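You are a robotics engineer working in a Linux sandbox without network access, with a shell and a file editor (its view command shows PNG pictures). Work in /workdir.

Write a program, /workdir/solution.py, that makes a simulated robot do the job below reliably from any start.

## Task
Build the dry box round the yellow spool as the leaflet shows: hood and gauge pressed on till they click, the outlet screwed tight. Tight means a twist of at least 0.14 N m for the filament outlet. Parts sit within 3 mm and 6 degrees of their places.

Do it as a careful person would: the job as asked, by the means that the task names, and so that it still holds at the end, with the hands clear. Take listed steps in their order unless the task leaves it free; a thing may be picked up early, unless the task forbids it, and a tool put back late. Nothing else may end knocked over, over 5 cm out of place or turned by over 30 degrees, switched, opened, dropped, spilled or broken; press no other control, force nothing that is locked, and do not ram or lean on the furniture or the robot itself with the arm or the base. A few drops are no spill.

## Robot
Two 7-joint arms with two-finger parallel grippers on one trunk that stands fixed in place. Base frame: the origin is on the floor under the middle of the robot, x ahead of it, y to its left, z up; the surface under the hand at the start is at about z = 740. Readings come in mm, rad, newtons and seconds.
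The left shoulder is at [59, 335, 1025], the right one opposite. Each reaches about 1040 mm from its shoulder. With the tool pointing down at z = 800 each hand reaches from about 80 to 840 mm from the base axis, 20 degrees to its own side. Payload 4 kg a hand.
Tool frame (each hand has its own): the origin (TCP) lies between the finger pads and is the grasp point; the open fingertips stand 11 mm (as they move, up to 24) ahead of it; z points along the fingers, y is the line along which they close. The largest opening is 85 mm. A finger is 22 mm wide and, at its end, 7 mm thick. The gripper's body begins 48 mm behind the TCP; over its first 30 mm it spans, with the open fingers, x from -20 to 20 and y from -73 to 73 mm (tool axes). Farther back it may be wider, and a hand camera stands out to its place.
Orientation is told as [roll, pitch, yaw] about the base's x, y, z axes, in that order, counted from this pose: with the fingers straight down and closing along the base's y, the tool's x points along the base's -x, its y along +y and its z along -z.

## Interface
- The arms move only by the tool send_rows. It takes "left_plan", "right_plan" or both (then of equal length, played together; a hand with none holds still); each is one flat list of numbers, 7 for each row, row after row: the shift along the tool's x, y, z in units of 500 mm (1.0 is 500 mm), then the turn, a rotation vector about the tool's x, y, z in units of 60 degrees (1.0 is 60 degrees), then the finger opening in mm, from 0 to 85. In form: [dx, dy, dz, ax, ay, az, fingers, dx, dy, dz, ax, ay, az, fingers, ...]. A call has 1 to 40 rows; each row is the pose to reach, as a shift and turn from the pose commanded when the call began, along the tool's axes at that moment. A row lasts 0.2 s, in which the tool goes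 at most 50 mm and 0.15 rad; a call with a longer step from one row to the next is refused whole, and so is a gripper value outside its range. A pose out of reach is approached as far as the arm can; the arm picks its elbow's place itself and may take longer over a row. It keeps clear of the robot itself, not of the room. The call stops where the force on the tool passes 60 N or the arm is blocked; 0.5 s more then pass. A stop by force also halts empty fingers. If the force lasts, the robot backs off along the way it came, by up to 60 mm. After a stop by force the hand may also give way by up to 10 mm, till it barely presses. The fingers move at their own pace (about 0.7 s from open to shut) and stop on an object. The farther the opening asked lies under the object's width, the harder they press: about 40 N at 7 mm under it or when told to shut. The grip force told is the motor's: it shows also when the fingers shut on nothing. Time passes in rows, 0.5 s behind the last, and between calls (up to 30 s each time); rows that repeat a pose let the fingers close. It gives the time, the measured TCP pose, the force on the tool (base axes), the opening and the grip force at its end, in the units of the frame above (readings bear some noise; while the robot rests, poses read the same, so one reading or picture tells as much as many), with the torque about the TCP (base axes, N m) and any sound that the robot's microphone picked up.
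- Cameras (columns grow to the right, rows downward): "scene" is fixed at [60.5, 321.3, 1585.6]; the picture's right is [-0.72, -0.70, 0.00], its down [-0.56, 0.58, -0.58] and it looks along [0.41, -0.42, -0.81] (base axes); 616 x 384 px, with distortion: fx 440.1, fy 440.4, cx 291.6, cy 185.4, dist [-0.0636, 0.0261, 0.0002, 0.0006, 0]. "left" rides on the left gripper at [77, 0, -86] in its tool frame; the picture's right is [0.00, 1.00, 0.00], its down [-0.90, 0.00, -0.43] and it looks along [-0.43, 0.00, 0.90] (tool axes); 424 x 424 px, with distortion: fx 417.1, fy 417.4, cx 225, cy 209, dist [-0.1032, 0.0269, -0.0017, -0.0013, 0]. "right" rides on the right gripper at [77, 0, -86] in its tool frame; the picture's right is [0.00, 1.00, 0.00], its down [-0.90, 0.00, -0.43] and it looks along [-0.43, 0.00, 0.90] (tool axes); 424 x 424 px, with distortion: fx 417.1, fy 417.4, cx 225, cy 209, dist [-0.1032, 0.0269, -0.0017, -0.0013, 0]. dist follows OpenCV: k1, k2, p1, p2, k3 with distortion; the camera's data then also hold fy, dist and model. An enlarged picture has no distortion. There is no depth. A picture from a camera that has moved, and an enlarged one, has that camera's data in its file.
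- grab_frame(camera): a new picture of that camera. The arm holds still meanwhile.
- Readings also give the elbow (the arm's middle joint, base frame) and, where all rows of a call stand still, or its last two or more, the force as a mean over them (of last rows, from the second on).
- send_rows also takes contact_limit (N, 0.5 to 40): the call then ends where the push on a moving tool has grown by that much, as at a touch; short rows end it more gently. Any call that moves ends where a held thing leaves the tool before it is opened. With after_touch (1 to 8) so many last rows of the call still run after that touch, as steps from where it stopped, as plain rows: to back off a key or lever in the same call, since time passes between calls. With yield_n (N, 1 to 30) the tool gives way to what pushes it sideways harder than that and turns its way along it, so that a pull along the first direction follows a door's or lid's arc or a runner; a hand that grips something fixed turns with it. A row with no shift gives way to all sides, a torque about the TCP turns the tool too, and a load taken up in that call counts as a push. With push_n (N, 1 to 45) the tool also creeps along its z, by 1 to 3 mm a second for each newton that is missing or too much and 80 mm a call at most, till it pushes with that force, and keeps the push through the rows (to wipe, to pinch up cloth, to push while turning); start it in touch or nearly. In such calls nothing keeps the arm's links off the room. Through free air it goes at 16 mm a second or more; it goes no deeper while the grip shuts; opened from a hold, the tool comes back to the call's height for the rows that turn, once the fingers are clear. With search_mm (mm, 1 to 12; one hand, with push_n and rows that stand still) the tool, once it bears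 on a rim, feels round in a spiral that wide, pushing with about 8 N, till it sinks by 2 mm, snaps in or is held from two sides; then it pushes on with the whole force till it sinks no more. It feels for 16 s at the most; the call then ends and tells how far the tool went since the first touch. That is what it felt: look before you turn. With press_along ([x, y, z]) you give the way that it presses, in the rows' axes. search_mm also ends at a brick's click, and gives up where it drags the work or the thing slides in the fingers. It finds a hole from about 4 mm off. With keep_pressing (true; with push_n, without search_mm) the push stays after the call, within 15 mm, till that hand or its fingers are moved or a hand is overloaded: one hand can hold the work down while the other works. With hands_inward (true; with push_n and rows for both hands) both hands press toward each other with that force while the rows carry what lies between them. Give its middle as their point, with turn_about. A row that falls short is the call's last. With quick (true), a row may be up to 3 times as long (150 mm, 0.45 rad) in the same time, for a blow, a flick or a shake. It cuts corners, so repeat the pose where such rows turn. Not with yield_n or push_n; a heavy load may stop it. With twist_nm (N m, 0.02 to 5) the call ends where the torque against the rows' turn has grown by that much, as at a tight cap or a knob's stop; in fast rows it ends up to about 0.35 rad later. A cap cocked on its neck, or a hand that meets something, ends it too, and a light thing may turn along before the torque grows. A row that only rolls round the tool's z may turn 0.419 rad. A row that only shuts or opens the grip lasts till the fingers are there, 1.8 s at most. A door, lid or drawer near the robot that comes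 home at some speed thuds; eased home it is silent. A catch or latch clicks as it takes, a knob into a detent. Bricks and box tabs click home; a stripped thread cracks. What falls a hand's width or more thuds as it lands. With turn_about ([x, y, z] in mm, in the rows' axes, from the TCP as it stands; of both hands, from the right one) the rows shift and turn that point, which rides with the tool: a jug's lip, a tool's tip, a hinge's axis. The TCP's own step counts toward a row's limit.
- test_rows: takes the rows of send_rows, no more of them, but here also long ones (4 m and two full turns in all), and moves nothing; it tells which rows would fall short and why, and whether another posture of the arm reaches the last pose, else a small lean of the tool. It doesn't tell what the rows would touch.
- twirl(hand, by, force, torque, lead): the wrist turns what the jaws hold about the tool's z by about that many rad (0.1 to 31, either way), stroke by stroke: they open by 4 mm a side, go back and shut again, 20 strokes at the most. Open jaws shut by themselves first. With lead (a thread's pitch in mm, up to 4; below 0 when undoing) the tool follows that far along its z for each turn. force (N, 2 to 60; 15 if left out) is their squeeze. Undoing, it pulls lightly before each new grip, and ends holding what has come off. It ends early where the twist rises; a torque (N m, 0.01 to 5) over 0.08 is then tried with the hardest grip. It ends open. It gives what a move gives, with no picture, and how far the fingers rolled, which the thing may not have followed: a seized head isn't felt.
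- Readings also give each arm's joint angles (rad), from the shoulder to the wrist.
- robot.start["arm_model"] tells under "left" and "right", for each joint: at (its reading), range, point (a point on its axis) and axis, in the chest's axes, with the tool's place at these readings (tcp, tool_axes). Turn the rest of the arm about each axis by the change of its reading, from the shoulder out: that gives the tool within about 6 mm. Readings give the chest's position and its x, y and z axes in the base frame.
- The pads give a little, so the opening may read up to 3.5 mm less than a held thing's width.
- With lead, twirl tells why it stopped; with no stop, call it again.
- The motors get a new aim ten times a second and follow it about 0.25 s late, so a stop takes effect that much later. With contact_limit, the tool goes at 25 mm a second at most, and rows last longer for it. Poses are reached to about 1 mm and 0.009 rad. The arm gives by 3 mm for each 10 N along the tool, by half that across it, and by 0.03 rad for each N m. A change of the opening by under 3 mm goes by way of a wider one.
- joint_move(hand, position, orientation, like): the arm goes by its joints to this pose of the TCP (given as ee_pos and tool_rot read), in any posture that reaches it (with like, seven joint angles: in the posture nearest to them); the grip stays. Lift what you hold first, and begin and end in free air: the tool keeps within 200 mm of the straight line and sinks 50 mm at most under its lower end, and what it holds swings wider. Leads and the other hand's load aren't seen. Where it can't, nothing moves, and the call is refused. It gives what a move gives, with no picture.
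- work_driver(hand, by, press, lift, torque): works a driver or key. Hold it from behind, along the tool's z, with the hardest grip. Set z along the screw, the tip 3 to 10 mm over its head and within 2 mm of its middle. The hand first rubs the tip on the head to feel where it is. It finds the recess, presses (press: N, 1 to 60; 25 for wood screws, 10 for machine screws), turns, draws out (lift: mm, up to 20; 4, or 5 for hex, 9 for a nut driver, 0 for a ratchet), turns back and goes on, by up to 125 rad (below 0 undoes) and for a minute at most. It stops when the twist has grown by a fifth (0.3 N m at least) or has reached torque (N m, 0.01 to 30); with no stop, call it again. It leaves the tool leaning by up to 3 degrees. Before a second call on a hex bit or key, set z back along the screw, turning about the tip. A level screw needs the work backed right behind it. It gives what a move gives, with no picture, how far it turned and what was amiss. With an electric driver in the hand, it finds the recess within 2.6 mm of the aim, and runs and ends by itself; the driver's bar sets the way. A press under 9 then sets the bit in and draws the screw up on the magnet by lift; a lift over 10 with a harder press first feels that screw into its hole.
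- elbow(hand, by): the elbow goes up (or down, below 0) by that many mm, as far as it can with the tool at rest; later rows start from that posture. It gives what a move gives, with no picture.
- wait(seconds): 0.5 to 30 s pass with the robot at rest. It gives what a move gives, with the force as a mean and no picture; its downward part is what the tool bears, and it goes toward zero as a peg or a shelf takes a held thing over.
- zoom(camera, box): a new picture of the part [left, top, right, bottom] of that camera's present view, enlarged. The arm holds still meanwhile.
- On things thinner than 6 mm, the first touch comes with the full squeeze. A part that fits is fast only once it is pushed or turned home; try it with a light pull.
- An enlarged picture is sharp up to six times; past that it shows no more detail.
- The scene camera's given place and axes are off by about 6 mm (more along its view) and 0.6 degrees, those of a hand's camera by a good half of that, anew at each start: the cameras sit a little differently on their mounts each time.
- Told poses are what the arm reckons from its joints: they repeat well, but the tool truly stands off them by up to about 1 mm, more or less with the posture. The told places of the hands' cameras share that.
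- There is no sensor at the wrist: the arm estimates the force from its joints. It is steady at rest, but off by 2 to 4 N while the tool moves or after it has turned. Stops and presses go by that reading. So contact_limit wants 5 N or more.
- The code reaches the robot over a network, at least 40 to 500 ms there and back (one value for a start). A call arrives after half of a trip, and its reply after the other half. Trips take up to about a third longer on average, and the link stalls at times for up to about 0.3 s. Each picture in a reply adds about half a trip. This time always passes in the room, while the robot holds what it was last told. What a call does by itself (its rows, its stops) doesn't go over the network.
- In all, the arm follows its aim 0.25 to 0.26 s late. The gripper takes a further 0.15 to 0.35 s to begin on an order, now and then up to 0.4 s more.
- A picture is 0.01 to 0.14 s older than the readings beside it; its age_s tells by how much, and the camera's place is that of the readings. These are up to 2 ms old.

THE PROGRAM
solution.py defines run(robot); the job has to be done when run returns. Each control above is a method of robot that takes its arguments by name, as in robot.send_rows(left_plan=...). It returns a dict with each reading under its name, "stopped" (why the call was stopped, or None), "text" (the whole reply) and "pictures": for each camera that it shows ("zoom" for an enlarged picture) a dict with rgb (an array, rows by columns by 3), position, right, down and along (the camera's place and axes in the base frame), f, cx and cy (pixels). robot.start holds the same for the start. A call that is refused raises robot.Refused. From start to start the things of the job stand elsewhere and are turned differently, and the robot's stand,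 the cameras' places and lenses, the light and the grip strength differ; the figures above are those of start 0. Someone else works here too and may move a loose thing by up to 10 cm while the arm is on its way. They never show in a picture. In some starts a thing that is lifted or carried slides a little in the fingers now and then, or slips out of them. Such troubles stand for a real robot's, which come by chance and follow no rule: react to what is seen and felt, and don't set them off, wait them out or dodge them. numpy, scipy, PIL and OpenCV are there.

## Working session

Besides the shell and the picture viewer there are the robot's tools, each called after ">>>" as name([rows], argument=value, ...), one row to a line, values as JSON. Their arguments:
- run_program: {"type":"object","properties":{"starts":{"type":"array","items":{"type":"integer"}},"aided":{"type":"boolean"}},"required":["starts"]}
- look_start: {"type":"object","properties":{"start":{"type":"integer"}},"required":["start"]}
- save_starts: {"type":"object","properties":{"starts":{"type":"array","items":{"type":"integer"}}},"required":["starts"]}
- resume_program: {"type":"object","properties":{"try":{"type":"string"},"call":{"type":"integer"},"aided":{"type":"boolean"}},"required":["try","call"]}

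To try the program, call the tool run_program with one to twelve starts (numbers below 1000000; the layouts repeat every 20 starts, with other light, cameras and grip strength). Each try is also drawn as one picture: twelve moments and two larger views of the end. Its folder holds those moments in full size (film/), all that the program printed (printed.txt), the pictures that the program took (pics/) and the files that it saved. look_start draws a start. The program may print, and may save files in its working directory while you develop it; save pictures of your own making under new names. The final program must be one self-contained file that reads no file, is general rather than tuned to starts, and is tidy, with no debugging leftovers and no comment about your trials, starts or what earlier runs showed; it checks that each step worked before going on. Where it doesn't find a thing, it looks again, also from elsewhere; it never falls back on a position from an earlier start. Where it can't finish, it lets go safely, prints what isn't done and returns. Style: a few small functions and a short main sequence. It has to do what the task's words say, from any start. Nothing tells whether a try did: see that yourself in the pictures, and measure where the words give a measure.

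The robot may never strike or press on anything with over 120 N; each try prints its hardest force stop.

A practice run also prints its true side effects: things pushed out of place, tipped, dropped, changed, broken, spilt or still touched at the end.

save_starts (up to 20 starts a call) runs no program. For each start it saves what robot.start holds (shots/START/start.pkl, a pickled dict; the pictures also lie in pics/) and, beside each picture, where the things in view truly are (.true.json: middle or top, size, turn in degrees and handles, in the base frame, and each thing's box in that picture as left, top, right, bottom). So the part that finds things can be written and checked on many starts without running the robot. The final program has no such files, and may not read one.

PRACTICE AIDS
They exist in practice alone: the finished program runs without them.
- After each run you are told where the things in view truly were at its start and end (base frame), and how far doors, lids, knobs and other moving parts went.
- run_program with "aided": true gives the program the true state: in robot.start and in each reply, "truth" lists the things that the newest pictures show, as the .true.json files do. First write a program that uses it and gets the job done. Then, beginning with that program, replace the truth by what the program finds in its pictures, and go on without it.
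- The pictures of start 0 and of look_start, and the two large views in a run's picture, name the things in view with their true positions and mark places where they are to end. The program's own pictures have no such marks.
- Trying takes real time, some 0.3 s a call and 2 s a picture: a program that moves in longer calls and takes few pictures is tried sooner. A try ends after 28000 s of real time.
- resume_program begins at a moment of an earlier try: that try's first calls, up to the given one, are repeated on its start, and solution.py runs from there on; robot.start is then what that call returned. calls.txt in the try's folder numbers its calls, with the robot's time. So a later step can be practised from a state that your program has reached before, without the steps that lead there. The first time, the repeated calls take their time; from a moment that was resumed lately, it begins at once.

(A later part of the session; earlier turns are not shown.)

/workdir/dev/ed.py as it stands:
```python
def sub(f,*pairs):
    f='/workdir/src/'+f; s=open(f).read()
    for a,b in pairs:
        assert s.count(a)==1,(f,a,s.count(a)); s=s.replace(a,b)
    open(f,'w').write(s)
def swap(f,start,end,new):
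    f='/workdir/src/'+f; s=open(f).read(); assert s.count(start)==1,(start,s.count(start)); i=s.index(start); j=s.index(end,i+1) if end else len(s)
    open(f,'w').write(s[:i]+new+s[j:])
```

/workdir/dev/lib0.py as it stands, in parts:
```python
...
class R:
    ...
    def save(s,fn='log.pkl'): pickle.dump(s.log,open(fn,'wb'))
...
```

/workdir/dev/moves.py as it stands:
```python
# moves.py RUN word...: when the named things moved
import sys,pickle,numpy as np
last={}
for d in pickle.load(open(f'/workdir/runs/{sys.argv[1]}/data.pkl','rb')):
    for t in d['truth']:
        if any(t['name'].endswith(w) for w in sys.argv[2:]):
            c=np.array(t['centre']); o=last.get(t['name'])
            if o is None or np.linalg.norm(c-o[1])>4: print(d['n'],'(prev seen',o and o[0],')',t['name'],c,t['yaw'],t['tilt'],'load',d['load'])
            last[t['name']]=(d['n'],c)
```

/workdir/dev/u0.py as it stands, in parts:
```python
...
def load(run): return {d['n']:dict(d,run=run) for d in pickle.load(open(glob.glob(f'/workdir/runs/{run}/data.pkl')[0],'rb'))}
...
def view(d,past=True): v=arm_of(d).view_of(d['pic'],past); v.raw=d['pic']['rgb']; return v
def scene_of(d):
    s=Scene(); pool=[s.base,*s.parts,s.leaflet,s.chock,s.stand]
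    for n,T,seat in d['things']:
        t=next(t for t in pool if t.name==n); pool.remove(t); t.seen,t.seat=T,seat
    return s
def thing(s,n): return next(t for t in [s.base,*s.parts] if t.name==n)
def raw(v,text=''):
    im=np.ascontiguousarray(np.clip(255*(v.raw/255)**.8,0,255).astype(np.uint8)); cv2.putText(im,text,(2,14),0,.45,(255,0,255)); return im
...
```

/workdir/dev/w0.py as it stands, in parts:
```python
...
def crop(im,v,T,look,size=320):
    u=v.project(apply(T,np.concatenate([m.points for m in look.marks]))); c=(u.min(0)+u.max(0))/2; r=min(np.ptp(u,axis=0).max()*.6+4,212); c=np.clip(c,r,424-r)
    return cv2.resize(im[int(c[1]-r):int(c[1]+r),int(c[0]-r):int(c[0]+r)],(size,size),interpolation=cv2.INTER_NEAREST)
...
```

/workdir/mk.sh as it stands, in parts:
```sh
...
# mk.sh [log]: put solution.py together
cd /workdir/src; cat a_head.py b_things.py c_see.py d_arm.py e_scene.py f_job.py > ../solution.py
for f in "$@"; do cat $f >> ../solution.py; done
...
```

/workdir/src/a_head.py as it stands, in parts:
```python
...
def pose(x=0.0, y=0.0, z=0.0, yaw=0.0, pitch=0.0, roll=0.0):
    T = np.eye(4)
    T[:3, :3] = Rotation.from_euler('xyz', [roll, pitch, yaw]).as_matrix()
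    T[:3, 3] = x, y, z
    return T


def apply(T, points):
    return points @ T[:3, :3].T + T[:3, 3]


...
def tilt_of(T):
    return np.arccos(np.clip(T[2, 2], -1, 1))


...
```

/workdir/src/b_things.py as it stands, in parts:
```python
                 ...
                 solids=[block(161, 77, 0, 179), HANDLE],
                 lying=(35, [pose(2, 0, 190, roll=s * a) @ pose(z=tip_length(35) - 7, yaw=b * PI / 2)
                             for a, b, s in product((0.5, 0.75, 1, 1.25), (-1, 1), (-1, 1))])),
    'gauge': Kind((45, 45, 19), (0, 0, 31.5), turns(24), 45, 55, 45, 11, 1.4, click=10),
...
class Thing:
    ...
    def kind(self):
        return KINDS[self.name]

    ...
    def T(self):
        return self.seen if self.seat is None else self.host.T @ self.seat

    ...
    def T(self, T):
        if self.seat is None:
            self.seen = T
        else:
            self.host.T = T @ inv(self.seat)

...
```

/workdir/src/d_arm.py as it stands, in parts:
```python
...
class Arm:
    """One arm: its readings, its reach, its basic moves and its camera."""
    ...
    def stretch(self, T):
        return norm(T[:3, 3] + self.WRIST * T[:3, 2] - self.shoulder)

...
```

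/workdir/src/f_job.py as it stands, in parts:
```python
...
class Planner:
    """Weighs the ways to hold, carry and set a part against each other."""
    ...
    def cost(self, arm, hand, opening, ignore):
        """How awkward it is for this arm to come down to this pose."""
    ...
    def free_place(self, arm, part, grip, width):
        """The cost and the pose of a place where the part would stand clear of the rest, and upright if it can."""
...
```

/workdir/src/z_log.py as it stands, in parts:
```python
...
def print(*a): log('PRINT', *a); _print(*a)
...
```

>>> run_program(starts=[165,166,167,169,170,171,172,173,174,175,176,179], aided=true)

```text
start 165: the program ran to its end; ended at 486 s after 222 calls; force stops 0; side effects: none; picture: runs/065_start165/film.png
truly, at the start (base frame, mm): dry box base middle [588.0, -30.0, 760.0], turned 81.0 degrees; spool roller middle [355.0, 73.0, 753.0], turned -125.0 degrees; spool roller middle [469.0, 128.0, 753.0], turned -65.0 degrees; desiccant pod middle [451.0, 36.0, 749.0], turned -152.0 degrees; small filament spool middle [578.0, 248.0, 817.0], turned -30.0 degrees; dry box hood middle [640.0, -319.0, 840.0], turned 114.0 degrees; humidity gauge middle [362.0, -270.0, 749.0], turned 61.0 degrees; filament outlet middle [434.0, -300.0, 754.0], turned 166.0 degrees; spool chock middle [578.0, 248.0, 753.0], turned -30.0 degrees; red motor lead middle [449.0, -450.0, 743.0]; outlet stand middle [325.0, -30.0, 747.0], turned -90.0 degrees; red plug middle [325.0, -424.0, 746.0], turned 90.0 degrees; red plug middle [325.0, -476.0, 746.0], turned 90.0 degrees; dry box leaflet middle [800.0, 41.0, 873.0], turned -82.0 degrees
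truly, at the end (base frame, mm): dry box base middle [587.0, -29.0, 760.0], turned 81.0 degrees; spool roller middle [593.0, 13.0, 774.0], turned -99.0 degrees; spool roller middle [581.0, -70.0, 774.0], turned -99.0 degrees; desiccant pod middle [587.0, -29.0, 759.0], turned -114.0 degrees; small filament spool middle [587.0, -30.0, 842.0], turned -104.0 degrees; dry box hood middle [687.0, -138.0, 813.0], turned -105.0 degrees; humidity gauge middle [362.0, -270.0, 749.0], turned 61.0 degrees; filament outlet middle [434.0, -300.0, 754.0], turned 166.0 degrees; red plug middle [325.0, -476.0, 746.0], turned 90.0 degrees; green plug middle [361.0, -619.0, 746.0], turned 0.0 degrees; red plug middle [325.0, -424.0, 746.0], turned 90.0 degrees; red motor lead middle [449.0, -450.0, 743.0]; green plug middle [309.0, -619.0, 746.0], turned 0.0 degrees; stepper driver unit middle [460.0, -715.0, 757.0], turned -90.0 degrees; green motor lead middle [335.0, -744.0, 743.0]; motor test rig middle [560.0, -715.0, 776.0], turned -90.0 degrees
DROP hood 0.77 [ 579.8  -14.3 1145.6] call 189
Trouble with the hood: dropped
Not done: the hood is nowhere to be seen. Still to fit: hood, gauge, outlet
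real 850 pics 75

start 166: the program ran to its end; ended at 708 s after 269 calls; force stops 0; side effects: db hood is still touched; picture: runs/065_start166/film.png
truly, at the start (base frame, mm): dry box base middle [504.0, 13.0, 760.0], turned -71.0 degrees; spool roller middle [387.0, 232.0, 753.0], turned -67.0 degrees; spool roller middle [314.0, 307.0, 753.0], turned -111.0 degrees; desiccant pod middle [379.0, 89.0, 749.0], turned 29.0 degrees; small filament spool middle [515.0, 300.0, 817.0], turned -47.0 degrees; dry box hood middle [366.0, -137.0, 840.0], turned -93.0 degrees; humidity gauge middle [274.0, -70.0, 749.0], turned 150.0 degrees; filament outlet middle [453.0, -189.0, 754.0], turned -57.0 degrees; spool chock middle [515.0, 300.0, 753.0], turned -47.0 degrees; dry box leaflet middle [748.0, 134.0, 873.0], turned -96.0 degrees; outlet stand middle [275.0, 20.0, 747.0], turned -90.0 degrees; red motor lead middle [399.0, -400.0, 743.0]
truly, at the end (base frame, mm): dry box base middle [505.0, 13.0, 760.0], turned -71.0 degrees; spool roller middle [491.0, 53.0, 774.0], turned -71.0 degrees; spool roller middle [519.0, -27.0, 774.0], turned 109.0 degrees; desiccant pod middle [505.0, 12.0, 759.0], turned 18.0 degrees; small filament spool middle [506.0, 13.0, 842.0], turned -71.0 degrees; dry box hood middle [213.0, -66.0, 788.0], turned -91.0 degrees; humidity gauge middle [233.0, -168.0, 751.0], turned 119.0 degrees; filament outlet middle [453.0, -189.0, 754.0], turned -57.0 degrees; green plug middle [311.0, -570.0, 746.0], turned 0.0 degrees; stepper driver unit middle [410.0, -665.0, 757.0], turned -90.0 degrees; red motor lead middle [399.0, -400.0, 743.0]; green plug middle [259.0, -570.0, 746.0], turned 0.0 degrees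; red plug middle [275.0, -426.0, 746.0], turned 90.0 degrees; motor test rig middle [510.0, -665.0, 776.0], turned -90.0 degrees; red plug middle [275.0, -374.0, 746.0], turned 90.0 degrees; green motor lead middle [285.0, -694.0, 743.0]
DROP hood 0.59 [ 451.1   48.  1146.5] call 181
Trouble with the hood: dropped
Trouble with the hood: the right hand fell short
Trouble with the hood: the left hand fell short
Trouble with the hood: the left hand fell short
Trouble with the hood: the right hand fell short
Trouble with the hood: no hand can take it
Trouble with the hood: no hand can take it
Not done: the hood could not be fitted. Still to fit: hood, gauge, outlet
real 1483 pics 105

start 167: the program ran to its end; ended at 779 s after 274 calls; force stops 0; side effects: db gauge on the floor; db cup was pushed out of place; picture: runs/065_start167/film.png
truly, at the start (base frame, mm): dry box base middle [551.0, 34.0, 760.0], turned -83.0 degrees; spool roller middle [417.0, 112.0, 753.0], turned -98.0 degrees; spool roller middle [527.0, 297.0, 753.0], turned -106.0 degrees; desiccant pod middle [650.0, -162.0, 749.0], turned -143.0 degrees; small filament spool middle [641.0, 253.0, 817.0], turned -52.0 degrees; dry box hood middle [608.0, -283.0, 840.0], turned -150.0 degrees; humidity gauge middle [436.0, 36.0, 749.0], turned -45.0 degrees; filament outlet middle [673.0, -77.0, 754.0], turned 126.0 degrees; green plug middle [461.0, -620.0, 746.0], turned 0.0 degrees; spool chock middle [641.0, 253.0, 753.0], turned -52.0 degrees; green plug middle [409.0, -620.0, 746.0], turned 0.0 degrees; red plug middle [425.0, -476.0, 746.0], turned 90.0 degrees; red motor lead middle [549.0, -450.0, 743.0]; red plug middle [425.0, -424.0, 746.0], turned 90.0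 degrees; stepper driver unit middle [560.0, -715.0, 757.0], turned -90.0 degrees; green motor lead middle [435.0, -744.0, 743.0]
truly, at the end (base frame, mm): dry box base middle [551.0, 34.0, 760.0], turned -83.0 degrees; spool roller middle [556.0, -8.0, 774.0], turned -83.0 degrees; spool roller middle [547.0, 76.0, 774.0], turned 97.0 degrees; desiccant pod middle [552.0, 34.0, 759.0], turned -164.0 degrees; small filament spool middle [552.0, 34.0, 842.0], turned -83.0 degrees; dry box hood middle [411.0, -85.0, 787.0], turned -85.0 degrees; filament outlet middle [673.0, -77.0, 754.0], turned 126.0 degrees; red plug middle [425.0, -476.0, 746.0], turned 90.0 degrees; green plug middle [409.0, -620.0, 746.0], turned 0.0 degrees; red plug middle [425.0, -424.0, 746.0], turned 90.0 degrees; green plug middle [461.0, -620.0, 746.0], turned 0.0 degrees; red motor lead middle [549.0, -450.0, 743.0]; green motor lead middle [435.0, -744.0, 743.0]; stepper driver unit middle [560.0, -715.0, 757.0], turned -90.0 degrees
Trouble with the roller: the fingers missed it
DROP hood 0.46 [ 502.1   23.3 1147.6] call 188
Trouble with the hood: dropped
Trouble with the hood: no hand can take it
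Trouble with the hood: no hand can take it
Trouble with the hood: no hand can take it
Trouble with the hood: no hand can take it
Trouble with the hood: no hand can take it
Trouble with the hood: no hand can take it
Not done: the hood could not be fitted. Still to fit: hood, gauge, outlet
real 1579 pics 109

start 169: the program ran to its end; ended at 625 s after 301 calls; force stops 0; side effects: none; picture: runs/065_start169/film.png
truly, at the start (base frame, mm): dry box base middle [393.0, -50.0, 760.0], turned -93.0 degrees; spool roller middle [406.0, 112.0, 753.0], turned -104.0 degrees; spool roller middle [286.0, 202.0, 753.0], turned -86.0 degrees; desiccant pod middle [524.0, -39.0, 749.0], turned 110.0 degrees; small filament spool middle [478.0, 201.0, 817.0], turned -22.0 degrees; dry box hood middle [505.0, -315.0, 840.0], turned 25.0 degrees; humidity gauge middle [303.0, -196.0, 749.0], turned 102.0 degrees; filament outlet middle [490.0, -128.0, 754.0], turned -94.0 degrees; spool chock middle [478.0, 201.0, 753.0], turned -22.0 degrees; outlet stand middle [275.0, -80.0, 747.0], turned -90.0 degrees; dry box leaflet middle [762.0, 57.0, 873.0], turned -88.0 degrees
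truly, at the end (base frame, mm): dry box base middle [393.0, -49.0, 760.0], turned -93.0 degrees; spool roller middle [396.0, -7.0, 774.0], turned -93.0 degrees; spool roller middle [391.0, -91.0, 774.0], turned -93.0 degrees; desiccant pod middle [393.0, -49.0, 759.0], turned 92.0 degrees; small filament spool middle [393.0, -49.0, 842.0], turned -93.0 degrees; dry box hood middle [393.0, -49.0, 850.0], turned 87.0 degrees; humidity gauge middle [390.0, -99.0, 931.0], turned 115.0 degrees; filament outlet middle [396.0, 5.0, 936.0], turned 103.0 degrees; red motor lead middle [399.0, -500.0, 743.0]; red plug middle [275.0, -526.0, 746.0], turned 90.0 degrees; red plug middle [275.0, -474.0, 746.0], turned 90.0 degrees; green plug middle [311.0, -670.0, 746.0], turned 0.0 degrees; green plug middle [259.0, -670.0, 746.0], turned 0.0 degrees; stepper driver unit middle [410.0, -765.0, 757.0], turned -90.0 degrees; motor test rig middle [510.0, -765.0, 776.0], turned -90.0 degrees
DROP hood 0.12 [ 465.3 -140.5 1146.4] call 174
Trouble with the hood: dropped
The dry box is built.
real 803 pics 76

start 170: the program ran to its end; ended at 637 s after 278 calls; force stops 0; side effects: none; picture: runs/065_start170/film.png
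truly, at the start (base frame, mm): dry box base middle [459.0, -67.0, 760.0], turned 2.0 degrees; spool roller middle [319.0, 151.0, 753.0], turned -57.0 degrees; spool roller middle [323.0, 243.0, 753.0], turned -58.0 degrees; desiccant pod middle [305.0, -290.0, 749.0], turned -68.0 degrees; small filament spool middle [485.0, 208.0, 817.0], turned -28.0 degrees; dry box hood middle [535.0, -284.0, 840.0], turned 46.0 degrees; humidity gauge middle [357.0, 34.0, 749.0], turned -63.0 degrees; filament outlet middle [482.0, 79.0, 754.0], turned 79.0 degrees; spool chock middle [485.0, 208.0, 753.0], turned -28.0 degrees; outlet stand middle [275.0, -30.0, 747.0], turned -90.0 degrees; dry box leaflet middle [768.0, -28.0, 873.0], turned -92.0 degrees
truly, at the end (base frame, mm): dry box base middle [459.0, -67.0, 760.0], turned 2.0 degrees; spool roller middle [501.0, -65.0, 774.0], turned 2.0 degrees; spool roller middle [416.0, -68.0, 774.0], turned -178.0 degrees; desiccant pod middle [458.0, -67.0, 759.0], turned -47.0 degrees; small filament spool middle [458.0, -67.0, 842.0], turned 2.0 degrees; dry box hood middle [799.0, -328.0, 780.0], turned 3.0 degrees; humidity gauge middle [357.0, 34.0, 749.0], turned -63.0 degrees; filament outlet middle [482.0, 79.0, 754.0], turned 79.0 degrees; red motor lead middle [399.0, -450.0, 743.0]; red plug middle [275.0, -476.0, 746.0], turned 90.0 degrees; green plug middle [311.0, -620.0, 746.0], turned 0.0 degrees; red plug middle [275.0, -424.0, 746.0], turned 90.0 degrees; green plug middle [259.0, -620.0, 746.0], turned 0.0 degrees; stepper driver unit middle [410.0, -715.0, 757.0], turned -90.0 degrees; motor test rig middle [510.0, -715.0, 776.0], turned -90.0 degrees; green motor lead middle [285.0, -744.0, 743.0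]
Trouble with the pod: stopped in row 21 (left hand): the held thing left the tool
Trouble with the pod: no hand can take it
Trouble with the roller: it has slipped out
Trouble with the roller: stopped in row 1 (left hand): the held thing left the tool
DROP hood 0.56 [ 510.7 -118.3 1146.4] call 244
Trouble with the hood: dropped
Not done: the hood is nowhere to be seen. Still to fit: hood, gauge, outlet
real 1069 pics 89

start 171: the program ran to its end; ended at 1156 s after 370 calls; force stops 0; side effects: none; picture: runs/065_start171/film.png
truly, at the start (base frame, mm): dry box base middle [542.0, 90.0, 760.0], turned 140.0 degrees; spool roller middle [312.0, 90.0, 753.0], turned -106.0 degrees; spool roller middle [318.0, 288.0, 753.0], turned -122.0 degrees; desiccant pod middle [361.0, -93.0, 749.0], turned 147.0 degrees; small filament spool middle [483.0, 300.0, 817.0], turned -34.0 degrees; dry box hood middle [328.0, -242.0, 840.0], turned 88.0 degrees; humidity gauge middle [557.0, -144.0, 749.0], turned -168.0 degrees; filament outlet middle [296.0, -55.0, 754.0], turned -139.0 degrees; spool chock middle [483.0, 300.0, 753.0], turned -34.0 degrees; outlet stand middle [325.0, 20.0, 747.0], turned -90.0 degrees; dry box leaflet middle [775.0, 97.0, 873.0], turned -93.0 degrees; red plug middle [325.0, -374.0, 746.0], turned 90.0 degrees
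truly, at the end (base frame, mm): dry box base middle [542.0, 90.0, 760.0], turned 140.0 degrees; spool roller middle [509.0, 117.0, 774.0], turned 140.0 degrees; spool roller middle [574.0, 62.0, 774.0], turned 140.0 degrees; desiccant pod middle [542.0, 90.0, 759.0], turned 104.0 degrees; small filament spool middle [541.0, 89.0, 842.0], turned -40.0 degrees; dry box hood middle [268.0, -63.0, 785.0], turned 46.0 degrees; humidity gauge middle [557.0, -144.0, 749.0], turned -168.0 degrees; filament outlet middle [534.0, -86.0, 754.0], turned 37.0 degrees; green plug middle [361.0, -570.0, 746.0], turned 0.0 degrees; green plug middle [309.0, -570.0, 746.0], turned 0.0 degrees; red plug middle [325.0, -426.0, 746.0], turned 90.0 degrees; stepper driver unit middle [460.0, -665.0, 757.0], turned -90.0 degrees; red motor lead middle [449.0, -400.0, 743.0]; red plug middle [325.0, -374.0, 746.0], turned 90.0 degrees; green motor lead middle [335.0, -694.0, 743.0]; motor test rig middle [560.0, -665.0, 776.0], turned -90.0 degrees
Trouble with the pod: the fingers missed it
Trouble with the roller: stopped in row 11 (left hand): the held thing left the tool
DROP hood 0.3 [ 525.2    3.6 1146.2] call 214
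Trouble with the hood: dropped
Not done: the hood is nowhere to be seen. Still to fit: hood, gauge, outlet
real 2038 pics 152

start 172: the program ran to its end; ended at 542 s after 219 calls; force stops 0; side effects: none; picture: runs/065_start172/film.png
truly, at the start (base frame, mm): dry box base middle [571.0, -3.0, 760.0], turned -6.0 degrees; spool roller middle [374.0, -5.0, 753.0], turned -63.0 degrees; spool roller middle [385.0, 132.0, 753.0], turned -63.0 degrees; desiccant pod middle [386.0, -188.0, 749.0], turned 145.0 degrees; small filament spool middle [596.0, 201.0, 817.0], turned -20.0 degrees; dry box hood middle [585.0, -231.0, 840.0], turned -156.0 degrees; humidity gauge middle [361.0, -299.0, 749.0], turned -4.0 degrees; filament outlet middle [530.0, -90.0, 754.0], turned 154.0 degrees; spool chock middle [596.0, 201.0, 753.0], turned -20.0 degrees; outlet stand middle [375.0, -80.0, 747.0], turned -90.0 degrees; red plug middle [375.0, -474.0, 746.0], turned 90.0 degrees; red motor lead middle [499.0, -500.0, 743.0]; dry box leaflet middle [820.0, 5.0, 873.0], turned -93.0 degrees; red plug middle [375.0, -526.0, 746.0], turned 90.0 degrees
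truly, at the end (base frame, mm): dry box base middle [571.0, -3.0, 760.0], turned -6.0 degrees; spool roller middle [529.0, 1.0, 774.0], turned -6.0 degrees; small filament spool middle [571.0, -3.0, 842.0], turned -6.0 degrees; dry box hood middle [637.0, -310.0, 778.0], turned -130.0 degrees; humidity gauge middle [361.0, -299.0, 749.0], turned -4.0 degrees; filament outlet middle [451.0, -80.0, 753.0], turned 54.0 degrees; red plug middle [375.0, -526.0, 746.0], turned 90.0 degrees; red plug middle [375.0, -474.0, 746.0], turned 90.0 degrees; red motor lead middle [499.0, -500.0, 743.0]; green plug middle [359.0, -669.0, 746.0], turned 0.0 degrees; green plug middle [411.0, -669.0, 746.0], turned 0.0 degrees; stepper driver unit middle [510.0, -765.0, 757.0], turned -90.0 degrees
DROP hood 0.05 [ 598.3 -104.3 1128.5] call 174
Trouble with the hood: dropped
Trouble with the hood: no hand can take it
Trouble with the hood: no hand can take it
Trouble with the hood: no hand can take it
Trouble with the hood: no hand can take it
Trouble with the hood: no hand can take it
Trouble with the hood: no hand can take it
Not done: the hood could not be fitted. Still to fit: hood, gauge, outlet
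real 1146 pics 80

start 173: the program ran to its end; ended at 1263 s after 343 calls; force stops 0; side effects: none; picture: runs/065_start173/film.png
truly, at the start (base frame, mm): dry box base middle [566.0, -167.0, 760.0], turned 108.0 degrees; spool roller middle [396.0, 124.0, 753.0], turned -96.0 degrees; spool roller middle [304.0, 148.0, 753.0], turned -78.0 degrees; desiccant pod middle [423.0, -121.0, 749.0], turned -58.0 degrees; small filament spool middle [592.0, 143.0, 817.0], turned -15.0 degrees; dry box hood middle [438.0, -376.0, 840.0], turned -82.0 degrees; humidity gauge middle [534.0, -2.0, 749.0], turned 35.0 degrees; filament outlet middle [344.0, 61.0, 754.0], turned 13.0 degrees; spool chock middle [592.0, 143.0, 753.0], turned -15.0 degrees; outlet stand middle [325.0, -80.0, 747.0], turned -90.0 degrees; dry box leaflet middle [805.0, 13.0, 873.0], turned -97.0 degrees; red motor lead middle [449.0, -500.0, 743.0]; red plug middle [325.0, -474.0, 746.0], turned 90.0 degrees
truly, at the end (base frame, mm): dry box base middle [566.0, -167.0, 760.0], turned 108.0 degrees; spool roller middle [578.0, -208.0, 774.0], turned 108.0 degrees; spool roller middle [552.0, -127.0, 774.0], turned -72.0 degrees; desiccant pod middle [567.0, -167.0, 759.0], turned 155.0 degrees; small filament spool middle [642.0, -136.0, 787.0], turned -55.0 degrees; dry box hood middle [486.0, -184.0, 809.0], turned -72.0 degrees; humidity gauge middle [534.0, -2.0, 749.0], turned 35.0 degrees; filament outlet middle [344.0, 61.0, 754.0], turned 13.0 degrees; red plug middle [325.0, -526.0, 746.0], turned 90.0 degrees; red plug middle [325.0, -474.0, 746.0], turned 90.0 degrees; red motor lead middle [449.0, -500.0, 743.0]; green plug middle [361.0,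 -670.0, 746.0], turned 0.0 degrees; green plug middle [309.0, -670.0, 746.0], turned 0.0 degrees; stepper driver unit middle [460.0, -765.0, 757.0], turned -90.0 degrees
DROP hood 0.41 [ 503.4 -158.8 1147.1] call 172
Trouble with the hood: dropped
Trouble with the hood: no hand can take it
Trouble with the hood: no hand can take it
Trouble with the hood: no hand can take it
Trouble with the hood: no hand can take it
Trouble with the hood: no hand can take it
Trouble with the hood: no hand can take it
Not done: the hood could not be fitted. Still to fit: hood, gauge, outlet
real 2077 pics 133

start 174: the program ran to its end; ended at 961 s after 397 calls; force stops 0; side effects: none; picture: runs/065_start174/film.png
truly, at the start (base frame, mm): dry box base middle [488.0, 110.0, 760.0], turned 26.0 degrees; spool roller middle [332.0, 149.0, 753.0], turned -92.0 degrees; spool roller middle [330.0, 306.0, 753.0], turned -55.0 degrees; desiccant pod middle [357.0, -187.0, 749.0], turned -103.0 degrees; small filament spool middle [469.0, 266.0, 817.0], turned 1.0 degrees; dry box hood middle [498.0, -174.0, 840.0], turned 2.0 degrees; humidity gauge middle [559.0, -16.0, 749.0], turned 48.0 degrees; filament outlet middle [438.0, -289.0, 754.0], turned -118.0 degrees; spool chock middle [469.0, 266.0, 753.0], turned 1.0 degrees; outlet stand middle [325.0, 20.0, 747.0], turned -90.0 degrees; dry box leaflet middle [828.0, -54.0, 873.0], turned -89.0 degrees
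truly, at the end (base frame, mm): dry box base middle [488.0, 110.0, 760.0], turned 26.0 degrees; spool roller middle [450.0, 92.0, 774.0], turned -154.0 degrees; spool roller middle [526.0, 128.0, 774.0], turned 26.0 degrees; desiccant pod middle [487.0, 110.0, 759.0], turned -178.0 degrees; small filament spool middle [488.0, 110.0, 842.0], turned 26.0 degrees; dry box hood middle [488.0, 110.0, 850.0], turned -154.0 degrees; humidity gauge middle [533.0, 132.0, 931.0], turned 98.0 degrees; filament outlet middle [439.0, 86.0, 936.0], turned -159.0 degrees; green plug middle [361.0, -569.0, 746.0], turned 0.0 degrees; green plug middle [309.0, -569.0, 746.0], turned 0.0 degrees; red plug middle [324.0, -426.0, 746.0], turned 89.0 degrees; stepper driver unit middle [460.0, -665.0, 757.0], turned -90.0 degrees; red motor lead middle [446.0, -402.0, 743.0]; red plug middle [321.0, -374.0, 746.0], turned 88.0 degrees; green motor lead middle [335.0, -694.0, 743.0]; motor test rig middle [560.0, -665.0, 776.0], turned -90.0 degrees
DROP hood 0.56 [ 520.2   63.3 1146.9] call 203
Trouble with the hood: dropped
The dry box is built.
real 1385 pics 103

start 175: the program ran to its end; ended at 1171 s after 479 calls; force stops 0; side effects: none; picture: runs/065_start175/film.png
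truly, at the start (base frame, mm): dry box base middle [537.0, 40.0, 760.0], turned 112.0 degrees; spool roller middle [356.0, 100.0, 753.0], turned -58.0 degrees; spool roller middle [399.0, 280.0, 753.0], turned -102.0 degrees; desiccant pod middle [504.0, -132.0, 749.0], turned -75.0 degrees; small filament spool middle [518.0, 247.0, 817.0], turned -49.0 degrees; dry box hood middle [619.0, -237.0, 840.0], turned 18.0 degrees; humidity gauge middle [354.0, -202.0, 749.0], turned 137.0 degrees; filament outlet middle [574.0, -97.0, 754.0], turned 65.0 degrees; spool chock middle [518.0, 247.0, 753.0], turned -49.0 degrees; outlet stand middle [375.0, -30.0, 747.0], turned -90.0 degrees; red motor lead middle [499.0, -450.0, 743.0]; red plug middle [375.0, -424.0, 746.0], turned 90.0 degrees
truly, at the end (base frame, mm): dry box base middle [539.0, 40.0, 760.0], turned 114.0 degrees; spool roller middle [522.0, 79.0, 774.0], turned 114.0 degrees; small filament spool middle [539.0, 40.0, 842.0], turned -66.0 degrees; dry box hood middle [539.0, 40.0, 850.0], turned 114.0 degrees; filament outlet middle [517.0, 89.0, 936.0], turned -176.0 degrees; red plug middle [375.0, -476.0, 746.0], turned 90.0 degrees; red plug middle [375.0, -424.0, 746.0], turned 90.0 degrees; green plug middle [359.0, -619.0, 746.0], turned 0.0 degrees; green plug middle [411.0, -619.0, 746.0], turned 0.0 degrees; red motor lead middle [499.0, -450.0, 743.0]; stepper driver unit middle [510.0, -715.0, 757.0], turned -90.0 degrees; green motor lead middle [385.0, -744.0, 743.0]
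DROP hood 0.43 [ 548.7  -83.5 1145.4] call 176
Trouble with the hood: dropped
Trouble with the gauge: stopped in row 8 (right hand): the held thing left the tool
Trouble with the outlet: stopped in row 32 (right hand): the held thing left the tool
The dry box is built.
real 1623 pics 120

start 176: the program ran to its end; ended at 1420 s after 528 calls; force stops 0; side effects: none; picture: runs/065_start176/film.png
truly, at the start (base frame, mm): dry box base middle [419.0, 11.0, 760.0], turned 94.0 degrees; spool roller middle [308.0, 104.0, 753.0], turned -61.0 degrees; spool roller middle [375.0, 175.0, 753.0], turned -92.0 degrees; desiccant pod middle [275.0, -4.0, 749.0], turned -97.0 degrees; small filament spool middle [544.0, 128.0, 817.0], turned -53.0 degrees; dry box hood middle [425.0, -327.0, 840.0], turned -87.0 degrees; humidity gauge middle [367.0, -157.0, 749.0], turned -109.0 degrees; filament outlet middle [239.0, -166.0, 754.0], turned 44.0 degrees; spool chock middle [544.0, 128.0, 753.0], turned -53.0 degrees; outlet stand middle [275.0, -80.0, 747.0], turned -90.0 degrees
truly, at the end (base frame, mm): dry box base middle [419.0, 11.0, 760.0], turned 94.0 degrees; spool roller middle [421.0, -32.0, 774.0], turned -86.0 degrees; spool roller middle [415.0, 53.0, 774.0], turned -86.0 degrees; desiccant pod middle [419.0, 10.0, 759.0], turned -119.0 degrees; small filament spool middle [419.0, 11.0, 841.0], turned -86.0 degrees; dry box hood middle [419.0, 11.0, 850.0], turned 93.0 degrees; humidity gauge middle [422.0, -39.0, 931.0], turned -61.0 degrees; filament outlet middle [416.0, 65.0, 936.0], turned -162.0 degrees; red motor lead middle [399.0, -500.0, 743.0]; red plug middle [275.0, -526.0, 746.0], turned 90.0 degrees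; red plug middle [275.0, -474.0, 746.0], turned 90.0 degrees; green plug middle [311.0, -670.0, 746.0], turned 0.0 degrees; green plug middle [259.0, -670.0, 746.0], turned 0.0 degrees; stepper driver unit middle [410.0, -765.0, 757.0], turned -90.0 degrees; motor test rig middle [510.0, -765.0, 776.0], turned -90.0 degrees
Trouble with the pod: the fingers missed it
DROP hood 0.94 [ 415.    50.8 1146.8] call 189
Trouble with the hood: dropped
The spool has left its place.
Trouble with the spool: stopped in row 3 (right hand): the held thing left the tool
Trouble with the gauge: stopped in row 17 (left hand): the held thing left the tool
The dry box is built.
real 2189 pics 150

start 179: the program ran to its end; ended at 732 s after 266 calls; force stops 0; side effects: db hood is still touched; picture: runs/065_start179/film.png
truly, at the start (base frame, mm): dry box base middle [560.0, -30.0, 760.0], turned -77.0 degrees; spool roller middle [269.0, 106.0, 753.0], turned -86.0 degrees; spool roller middle [287.0, 222.0, 753.0], turned -86.0 degrees; desiccant pod middle [267.0, -231.0, 749.0], turned -83.0 degrees; small filament spool middle [425.0, 141.0, 817.0], turned -31.0 degrees; dry box hood middle [398.0, -23.0, 840.0], turned -54.0 degrees; humidity gauge middle [398.0, -263.0, 749.0], turned -87.0 degrees; filament outlet middle [475.0, -193.0, 754.0], turned 14.0 degrees; spool chock middle [425.0, 141.0, 753.0], turned -31.0 degrees; outlet stand middle [275.0, -80.0, 747.0], turned -90.0 degrees; dry box leaflet middle [741.0, 3.0, 873.0], turned -88.0 degrees
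truly, at the end (base frame, mm): dry box base middle [560.0, -30.0, 760.0], turned -77.0 degrees; spool roller middle [550.0, 11.0, 774.0], turned 103.0 degrees; spool roller middle [570.0, -71.0, 774.0], turned 103.0 degrees; desiccant pod middle [561.0, -30.0, 759.0], turned 142.0 degrees; small filament spool middle [561.0, -30.0, 842.0], turned -76.0 degrees; dry box hood middle [233.0, -123.0, 787.0], turned -44.0 degrees; humidity gauge middle [398.0, -263.0, 749.0], turned -87.0 degrees; filament outlet middle [475.0, -193.0, 754.0], turned 14.0 degrees; red motor lead middle [399.0, -500.0, 743.0]; red plug middle [275.0, -526.0, 746.0], turned 90.0 degrees; red plug middle [275.0, -474.0, 746.0], turned 90.0 degrees; green plug middle [311.0, -669.0, 746.0], turned 0.0 degrees; green plug middle [259.0, -669.0, 746.0], turned 0.0 degrees; stepper driver unit middle [410.0, -765.0, 757.0], turned -90.0 degrees; motor test rig middle [510.0, -765.0, 776.0], turned -90.0 degrees
DROP hood 0.93 [ 509.1   10.4 1147. ] call 177
Trouble with the hood: dropped
Trouble with the hood: the left hand fell short
Trouble with the hood: the left hand fell short
Trouble with the hood: the right hand fell short
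Trouble with the hood: the left hand fell short
Trouble with the hood: the left hand fell short
Trouble with the hood: no hand can take it
Not done: the hood could not be fitted. Still to fit: hood, gauge, outlet
real 1467 pics 105
```

```bash
cd /workdir; python - <<'E'
from PIL import Image
import glob
ims=[]
for s in (165,166,167,170,171,172,173,179):
    im=Image.open(f'runs/065_start{s}/film.png'); ims.append(im.crop((60,600,580,1000)).resize((400,308)))
M=Image.new('RGB',(1600,616))
for i,im in enumerate(ims): M.paste(im,(400*(i%4),308*(i//4)))
M.save('/tmp/m.png')
E
for s in 165 170 171 172; do echo == $s; awk '/DROP/{f=1} f' runs/065_start$s/log.txt | cut -c1-150 | head -12; done; cd dev; python moves.py 065_start167 stand gauge hood | tail -8
```

```text
== 165
 189  317.0 PRINT DROP hood 0.77 [ 579.8  -14.3 1145.6] call 189
 190  318.6 PRINT Trouble with the hood: dropped
 196  326.5    examine hood 0.29 [ 691 -158  779] yaw -103 tilt 90 ERR [  4.2 -19.5 -34.5] 1.6 truetilt 90
 212  407.5    examine hood 0.41 [ 667 -136  779] yaw 75 tilt 90 ERR [-20.5   1.8 -34.5] 0.4 truetilt 90
 221  471.6 PRINT Not done: the hood is nowhere to be seen. Still to fit: hood, gauge, outlet
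== 170
 244  449.8 PRINT DROP hood 0.56 [ 510.7 -118.3 1146.4] call 244
 245  451.2 PRINT Trouble with the hood: dropped
 251  458.6    examine hood 0.37 [439 -26 779] yaw 92 tilt 90 ERR [-359.7  301.6   -1.5] 88.9 truetilt 91
 258  496.2    examine hood 0.37 [ 791 -326  793] yaw 13 tilt 91 ERR [-7.8  2.2 13.1] 10.0 truetilt 91
 277  617.6 PRINT Not done: the hood is nowhere to be seen. Still to fit: hood, gauge, outlet
== 171
 214  367.7 PRINT DROP hood 0.3 [ 525.2    3.6 1146.2] call 214
 215  369.1 PRINT Trouble with the hood: dropped
 221  376.5    examine hood 0.42 [557 129 792] yaw 56 tilt 87 ERR [289.4 192.4   6.8] 9.8 truetilt 99
 225  402.3    examine hood 0.66 [267 -60 791] yaw 39 tilt 94 ERR [-1.5  2.9  6.4] -6.8 truetilt 99
 231  433.3    examine hood 0.29 [559 116 794] yaw 139 tilt 82 ERR [290.7 179.3   9. ] -86.6 truetilt 99
 234  452.7    examine hood 0.40 [269 -66 787] yaw 50 tilt 94 ERR [ 1.  -2.8  1.9] 3.7 truetilt 99
 234  452.7 SURVEY done
 236  470.5    examine hood 0.49 [267 -59 791] yaw 38 tilt 94 ERR [-1.2  3.9  6.4] -8.0 truetilt 99
 238  470.5    examine hood 0.41 [267 -67 779] yaw 44 tilt 90 ERR [-0.8 -4.  -6.5] -2.4 truetilt 99
 241  486.0    examine hood 0.28 [543 127 796] yaw 141 tilt 82 ERR [274.9 190.4  10.5] -84.9 truetilt 99
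 244  505.4    examine hood 0.46 [267 -68 788] yaw 46 tilt 96 ERR [-1.4 -4.5  2.5] -0.2 truetilt 99
 248  528.6    examine hood 0.66 [267 -60 791] yaw 39 tilt 94 ERR [-1.4  3.   6.4] -6.8 truetilt 99
== 172
 174  274.0 PRINT DROP hood 0.05 [ 598.3 -104.3 1128.5] call 174
 175  275.4 PRINT Trouble with the hood: dropped
 181  282.7    examine hood 0.43 [556  39 779] yaw -96 tilt 90 ERR [-81.1 349.    0.5] 33.8 truetilt 90
 183  282.7    examine hood 0.47 [ 609 -313  779] yaw 140 tilt 90 ERR [-27.9  -3.1   0.5] -89.5 truetilt 90
 188  327.9    examine hood 0.81 [ 635 -309  781] yaw -131 tilt 89 ERR [-2.1  1.2  3. ] -1.0 truetilt 90
 188  327.9 SURVEY done
 193  358.4    examine hood 0.79 [ 635 -309  781] yaw -131 tilt 89 ERR [-2.   0.9  3.3] -1.1 truetilt 90
 193  358.4 SURVEY done
 193  358.4 PRINT Trouble with the hood: no hand can take it
 198  392.2    examine hood 0.79 [ 636 -309  780] yaw -130 tilt 90 ERR [-1.3  0.7  1.9] -0.2 truetilt 90
 198  392.2 SURVEY done
 198  392.2 PRINT Trouble with the hood: no hand can take it
8 (prev seen None ) dry box hood [ 608. -283.  840.] -150.0 0 load None
8 (prev seen None ) humidity gauge [436.  36. 749.] -45.0 0 load None
12 (prev seen None ) outlet stand [425. -30. 747.] -90.0 0 load None
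186 (prev seen 181 ) dry box hood [ 609. -284.  856.] -150.0 0 load hood
195 (prev seen 186 ) dry box hood [411. -85. 787.] -85.0 90 load None
195 (prev seen 186 ) humidity gauge [-274. 1725.    9.] -102.0 0 load None
195 (prev seen 186 ) outlet stand [417.  -4. 747.] -59.0 0 load None
```

View /tmp/m.png

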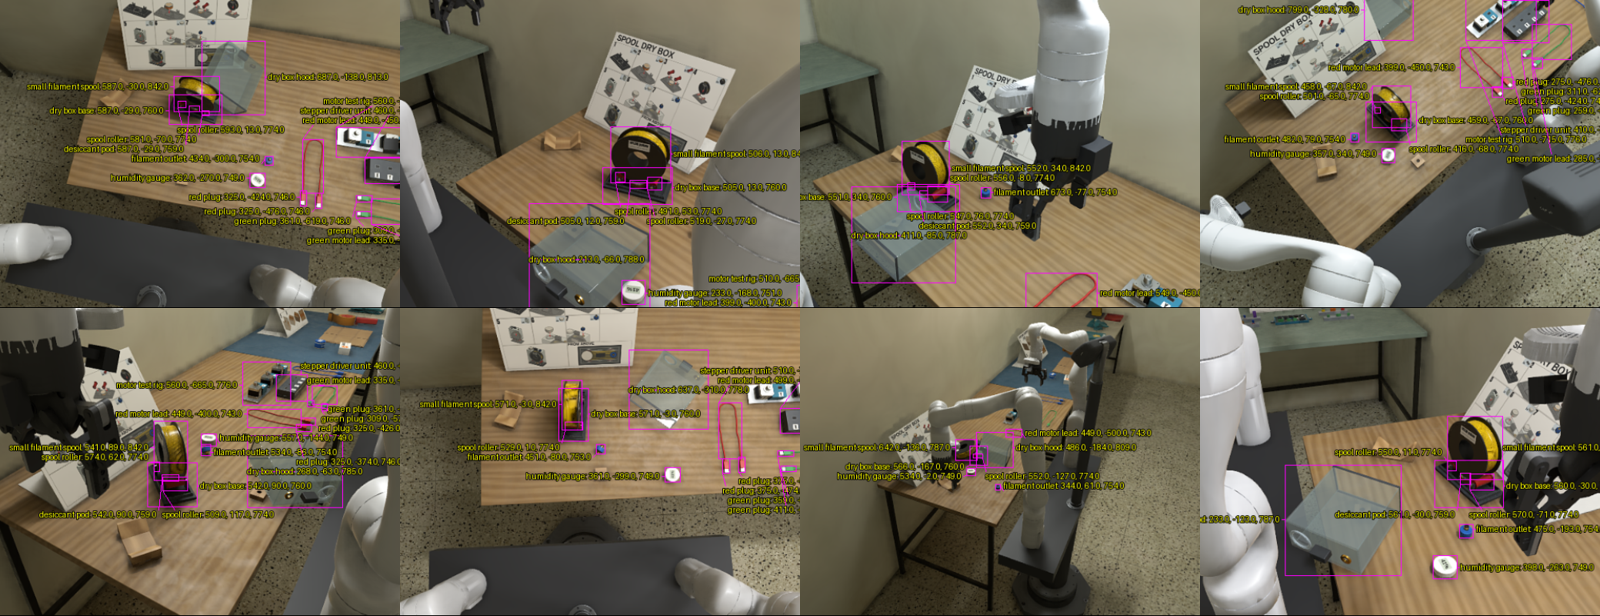

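```bash
cd /workdir; for s in 166 179; do echo == $s; awk '/DROP/{f=1} f' runs/065_start$s/log.txt | cut -c1-230 | grep -v "examine hood 0.[0-4]" | head -16; done; cd dev; cat dp.py | head -20; python - <<'E'
from u0 import *
ims=[]
for r,ns in (('065_start171',(225,236,238,248)),('065_start170',(258,)),('065_start165',(212,)),('065_start179',()),):
    D=load(r)
    for n in ns:
        d=D[n]; v=view(d); t=[t for t in d['truth'] if t['name']=='dry box hood']; print(r,n,[(x['centre'],x['yaw'],x['tilt'],x.keys()) for x in t][:1] if n==225 else '')
        ims.append(cv2.resize(raw(v,f'{r} {n}'),(400,400)))
save('/tmp/m.png',ims,3)
E
```

```text
== 166
 181  295.8 PRINT DROP hood 0.59 [ 451.1   48.  1146.5] call 181
 182  297.2 PRINT Trouble with the hood: dropped
 192  322.9    examine hood 0.60 [215 -68 788] yaw 93 tilt 90 ERR [-0.8  0.7 -0.3] 5.9 truetilt 90
 198  369.5    examine hood 0.66 [216 -69 790] yaw -85 tilt 90 ERR [0.4 0.3 2.1] 8.3 truetilt 90
 200  383.5 SURVEY done
 203  399.2    examine hood 0.68 [215 -68 788] yaw -86 tilt 90 ERR [-0.6  0.1  0.4] 6.9 truetilt 90
 205  399.2    examine hood 0.68 [215 -68 788] yaw -86 tilt 90 ERR [-0.8  0.2  0.4] 6.9 truetilt 90
 207  413.2    examine hood 0.67 [215 -68 788] yaw -86 tilt 90 ERR [-0.7 -0.2  0.3] 7.0 truetilt 90
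 209  413.2    examine hood 0.67 [215 -68 788] yaw -86 tilt 90 ERR [-0.7 -0.1  0.3] 6.9 truetilt 90
 209  413.2 PICK hood right [120. -63. 805.] twist 4.9 lean 0.34 cost 866 False
 210  427.9        send_rows ["right hand out of reach, approached as far as the arm can: row 6 (row 6: the arm would meet the robot's body; "] [108.5, -56.4, 1069.7]
 210  427.9 PRINT Trouble with the hood: the right hand fell short
 214  440.4    examine hood 0.67 [215 -69 788] yaw -86 tilt 90 ERR [-0.5 -0.6  0.2] 7.1 truetilt 90
 216  440.4    examine hood 0.67 [215 -69 788] yaw -86 tilt 90 ERR [-0.5 -0.7 -0.2] 7.0 truetilt 90
 218  454.4    examine hood 0.67 [215 -68 788] yaw -86 tilt 90 ERR [-0.5 -0.3  0.1] 7.2 truetilt 90
 220  454.4    examine hood 0.67 [216 -68 788] yaw -86 tilt 90 ERR [-0.1 -0.1 -0.4] 6.7 truetilt 90
== 179
 177  310.8 PRINT DROP hood 0.93 [ 509.1   10.4 1147. ] call 177
 178  312.3 PRINT Trouble with the hood: dropped
 188  341.6    examine hood 0.69 [ 243 -119  789] yaw -48 tilt 97 ERR [ 1.  -0.7  1. ] 0.6 truetilt 98
 191  357.5    examine hood 0.55 [ 245 -120  786] yaw -50 tilt 95 ERR [ 3.1 -1.5 -1.7] -1.0 truetilt 98
 195  380.5    examine hood 0.59 [ 240 -119  788] yaw 132 tilt 97 ERR [-1.  -0.  -0.2] -0.5 truetilt 97
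 197  395.6 SURVEY done
 199  411.6    examine hood 0.71 [ 240 -120  787] yaw -48 tilt 97 ERR [-0.5 -0.9 -0.6] 0.2 truetilt 97
 201  411.6    examine hood 0.70 [ 240 -120  787] yaw 132 tilt 97 ERR [-0.5 -0.9 -0.6] 0.2 truetilt 97
 202  411.6    examine hood 0.67 [ 257 -105  790] yaw -48 tilt 83 ERR [16.3 14.5  2.2] 0.3 truetilt 97
 204  436.9    examine hood 0.71 [ 240 -120  787] yaw -48 tilt 97 ERR [ 0.3 -0.7 -0.6] 0.2 truetilt 97
 206  436.9    examine hood 0.70 [ 240 -120  787] yaw -48 tilt 97 ERR [ 0.1 -0.7 -0.6] 0.1 truetilt 97
 206  436.9 PICK hood left [ 170. -186.  792.] twist 2.1 lean 0.44 cost 737 False
 207  459.2        send_rows ['left hand out of reach, approached as far as the arm can: row 6 (row 6: the arm would meet the other arm; shor'] [156.4, -198.4, 1070.3]
 207  459.2 PRINT Trouble with the hood: the left hand fell short
 211  474.4    examine hood 0.66 [ 240 -119  788] yaw 133 tilt 97 ERR [ 0.9  1.  -0.2] 0.1 truetilt 97
 213  474.4    examine hood 0.65 [ 240 -119  788] yaw 133 tilt 97 ERR [ 0.9  1.1 -0.2] 0.0 truetilt 97
# dp.py RUN n1 n2 ...: montage of the logged pictures by call number
import sys,cv2,numpy as np,os,pickle
run=sys.argv[1]; S=int(os.environ.get('S',320)); ims=[]
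D={d['n']:d for d in pickle.load(open(f'/workdir/runs/{run}/data.pkl','rb'))}
for n in sys.argv[2:]:
    d=D[min(D,key=lambda k:abs(k-int(n)))]
    im=cv2.resize(np.ascontiguousarray(d['pic']['rgb'][...,::-1]).astype(np.uint8),(S,S),interpolation=cv2.INTER_AREA); cv2.putText(im,str(d['n']),(2,14),0,.5,(255,0,255)); ims.append(im)
    print(d['n'],[(t['name'].split()[-1],[round(c) for c in t['centre']],t['yaw'],t['tilt']) for t in d['truth'] if any(k in t['name'] for k in ('hood','spool','outlet','gauge','pod','base'))])
k=min(len(ims),1280//S)
while len(ims)%k: ims.append(ims[0]*0)
cv2.imwrite('/tmp/m.png',np.vstack([np.hstack(ims[i:i+k]) for i in range(0,len(ims),k)]))
065_start171 225 [([268.0, -63.0, 785.0], 46.0, 99, dict_keys(['name', 'centre', 'size', 'yaw', 'tilt', 'foot_top_z']))]
065_start171 236 
065_start171 238 
065_start171 248 
065_start170 258 
065_start165 212 
```

View /tmp/m.png

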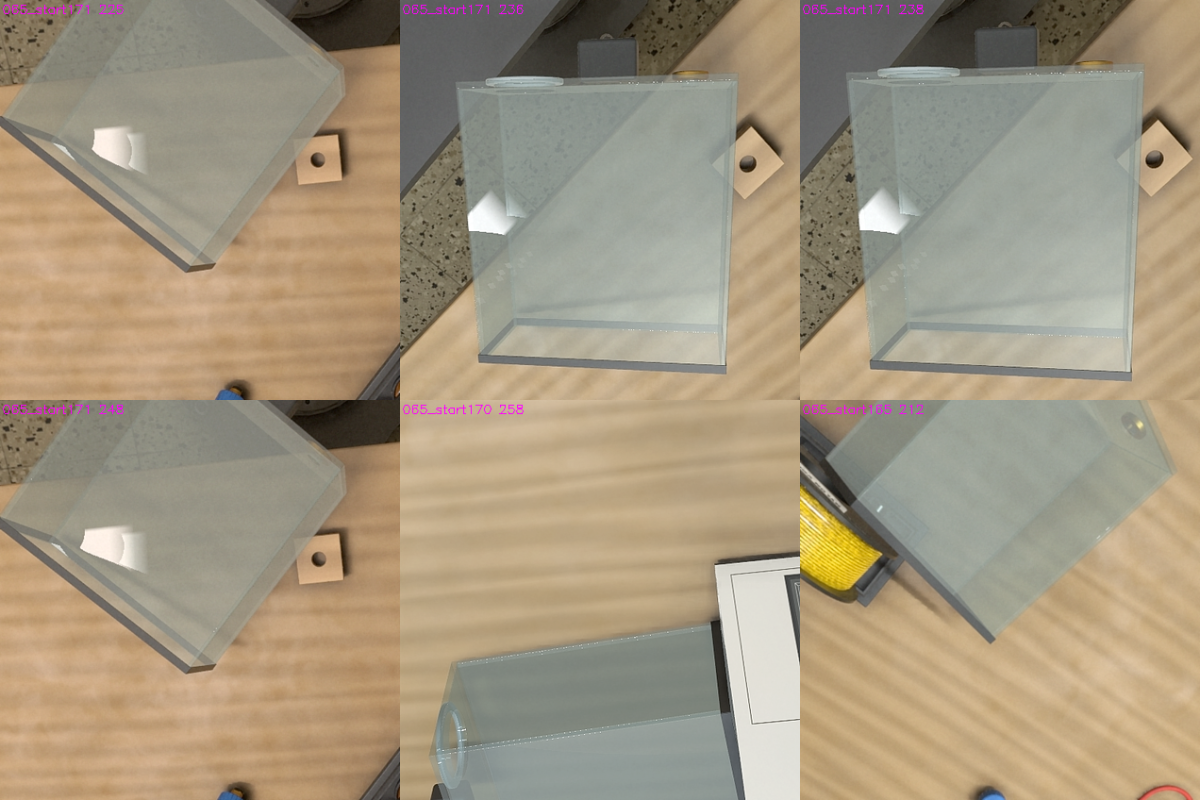

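```bash
cd /workdir/dev; cat > e.py <<'E'
from ed import *
sub('b_things.py',("""pose(2, 0, 190, roll=s * a) @""","""pose(2, 0, max(190, 180 + 10 * a), roll=s * a) @"""),("product((0.5, 0.75, 1, 1.25), (-1, 1), (-1, 1))","product((0.5, 0.75, 1, 1.25, 1.42), (-1, 1), (-1, 1))"))
E
python e.py; cat > c6.py <<'E'
from u0 import *
class R: start={f'{h}_{k}':v for h in ('left','right') for k,v in dict(tool_rot=[0,0,0],ee_pos=[0,0,0],contact_force=[0,0,0],gripper_width=85).items()}|{'left_joint angles':[0]*7,'right_joint angles':[0]*7,'text':''}
for r in sys.argv[1:]:
    D=load('065_start'+r); d=D[max(D)]; s=scene_of(d); arms=[Arm(R,'right'),Arm(R,'left')]
    for a in arms: a.T=a.aim=a.parking
    P=Planner(s,arms); part=thing(s,'hood'); print(r,part.T[:3,3].round(),part.T[:3,2],'handle',apply(part.T,np.array([4,0,190])).round())
    for a in arms:
        for L in part.kind.lying[1]:
            H=part.T@L
            if tilt_of(H)<1.15: 
                c=P.cost(a,H,52,[part]); print('  ',a.name,'lean %.2f'%tilt_of(H),round(a.stretch(H)),round(c), round(P.free_place(a,part,inv(L),35)[0]) if c<1000 else '') if c<2000 else 0
E
python c6.py 172 167 173 179
```

```text
172 [ 559. -246.  779.] [ 0.77 -0.64  0.01] handle [ 702. -370.  781.]
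   right lean 0.14 692 55 196
   right lean 0.14 692 50 202
167 [310. -94. 787.] [ 1.    0.08 -0.  ] handle [500. -83. 787.]
   right lean 0.58 662 1239 
   right lean 0.58 662 1315 
   right lean 0.34 596 1192 
   right lean 0.34 596 1241 
   right lean 0.19 548 1176 
   right lean 0.19 548 1208 
   left lean 0.34 703 1237 
   left lean 0.34 703 1231 
   left lean 0.19 669 1201 
   left lean 0.19 669 1195 
173 [ 393. -216.  781.] [0.94 0.33 0.09] handle [ 570. -149.  797.]
   right lean 0.48 695 1391 
   right lean 0.48 695 1247 
   right lean 0.23 625 1301 
   right lean 0.23 625 1180 
   right lean 0.07 574 1270 
   right lean 0.07 574 1165 
   left lean 0.07 711 1210 
   left lean 0.07 711 1216 
179 [304. -52. 798.] [-0.69 -0.71 -0.11] handle [ 175. -190.  778.]
   right lean 0.93 98 834 84
   right lean 0.93 98 1005 
   right lean 0.68 32 820 121
   right lean 0.68 32 966 120
   right lean 0.43 69 680 164
   right lean 0.43 69 801 164
   right lean 0.26 117 516 196
   right lean 0.26 117 619 195
   left lean 0.93 710 887 89
   left lean 0.93 710 880 83
   left lean 0.68 664 706 143
   left lean 0.68 664 699 122
   left lean 0.43 617 515 185
   left lean 0.43 617 509 164
   left lean 0.26 585 391 217
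   left lean 0.26 585 385 197
```

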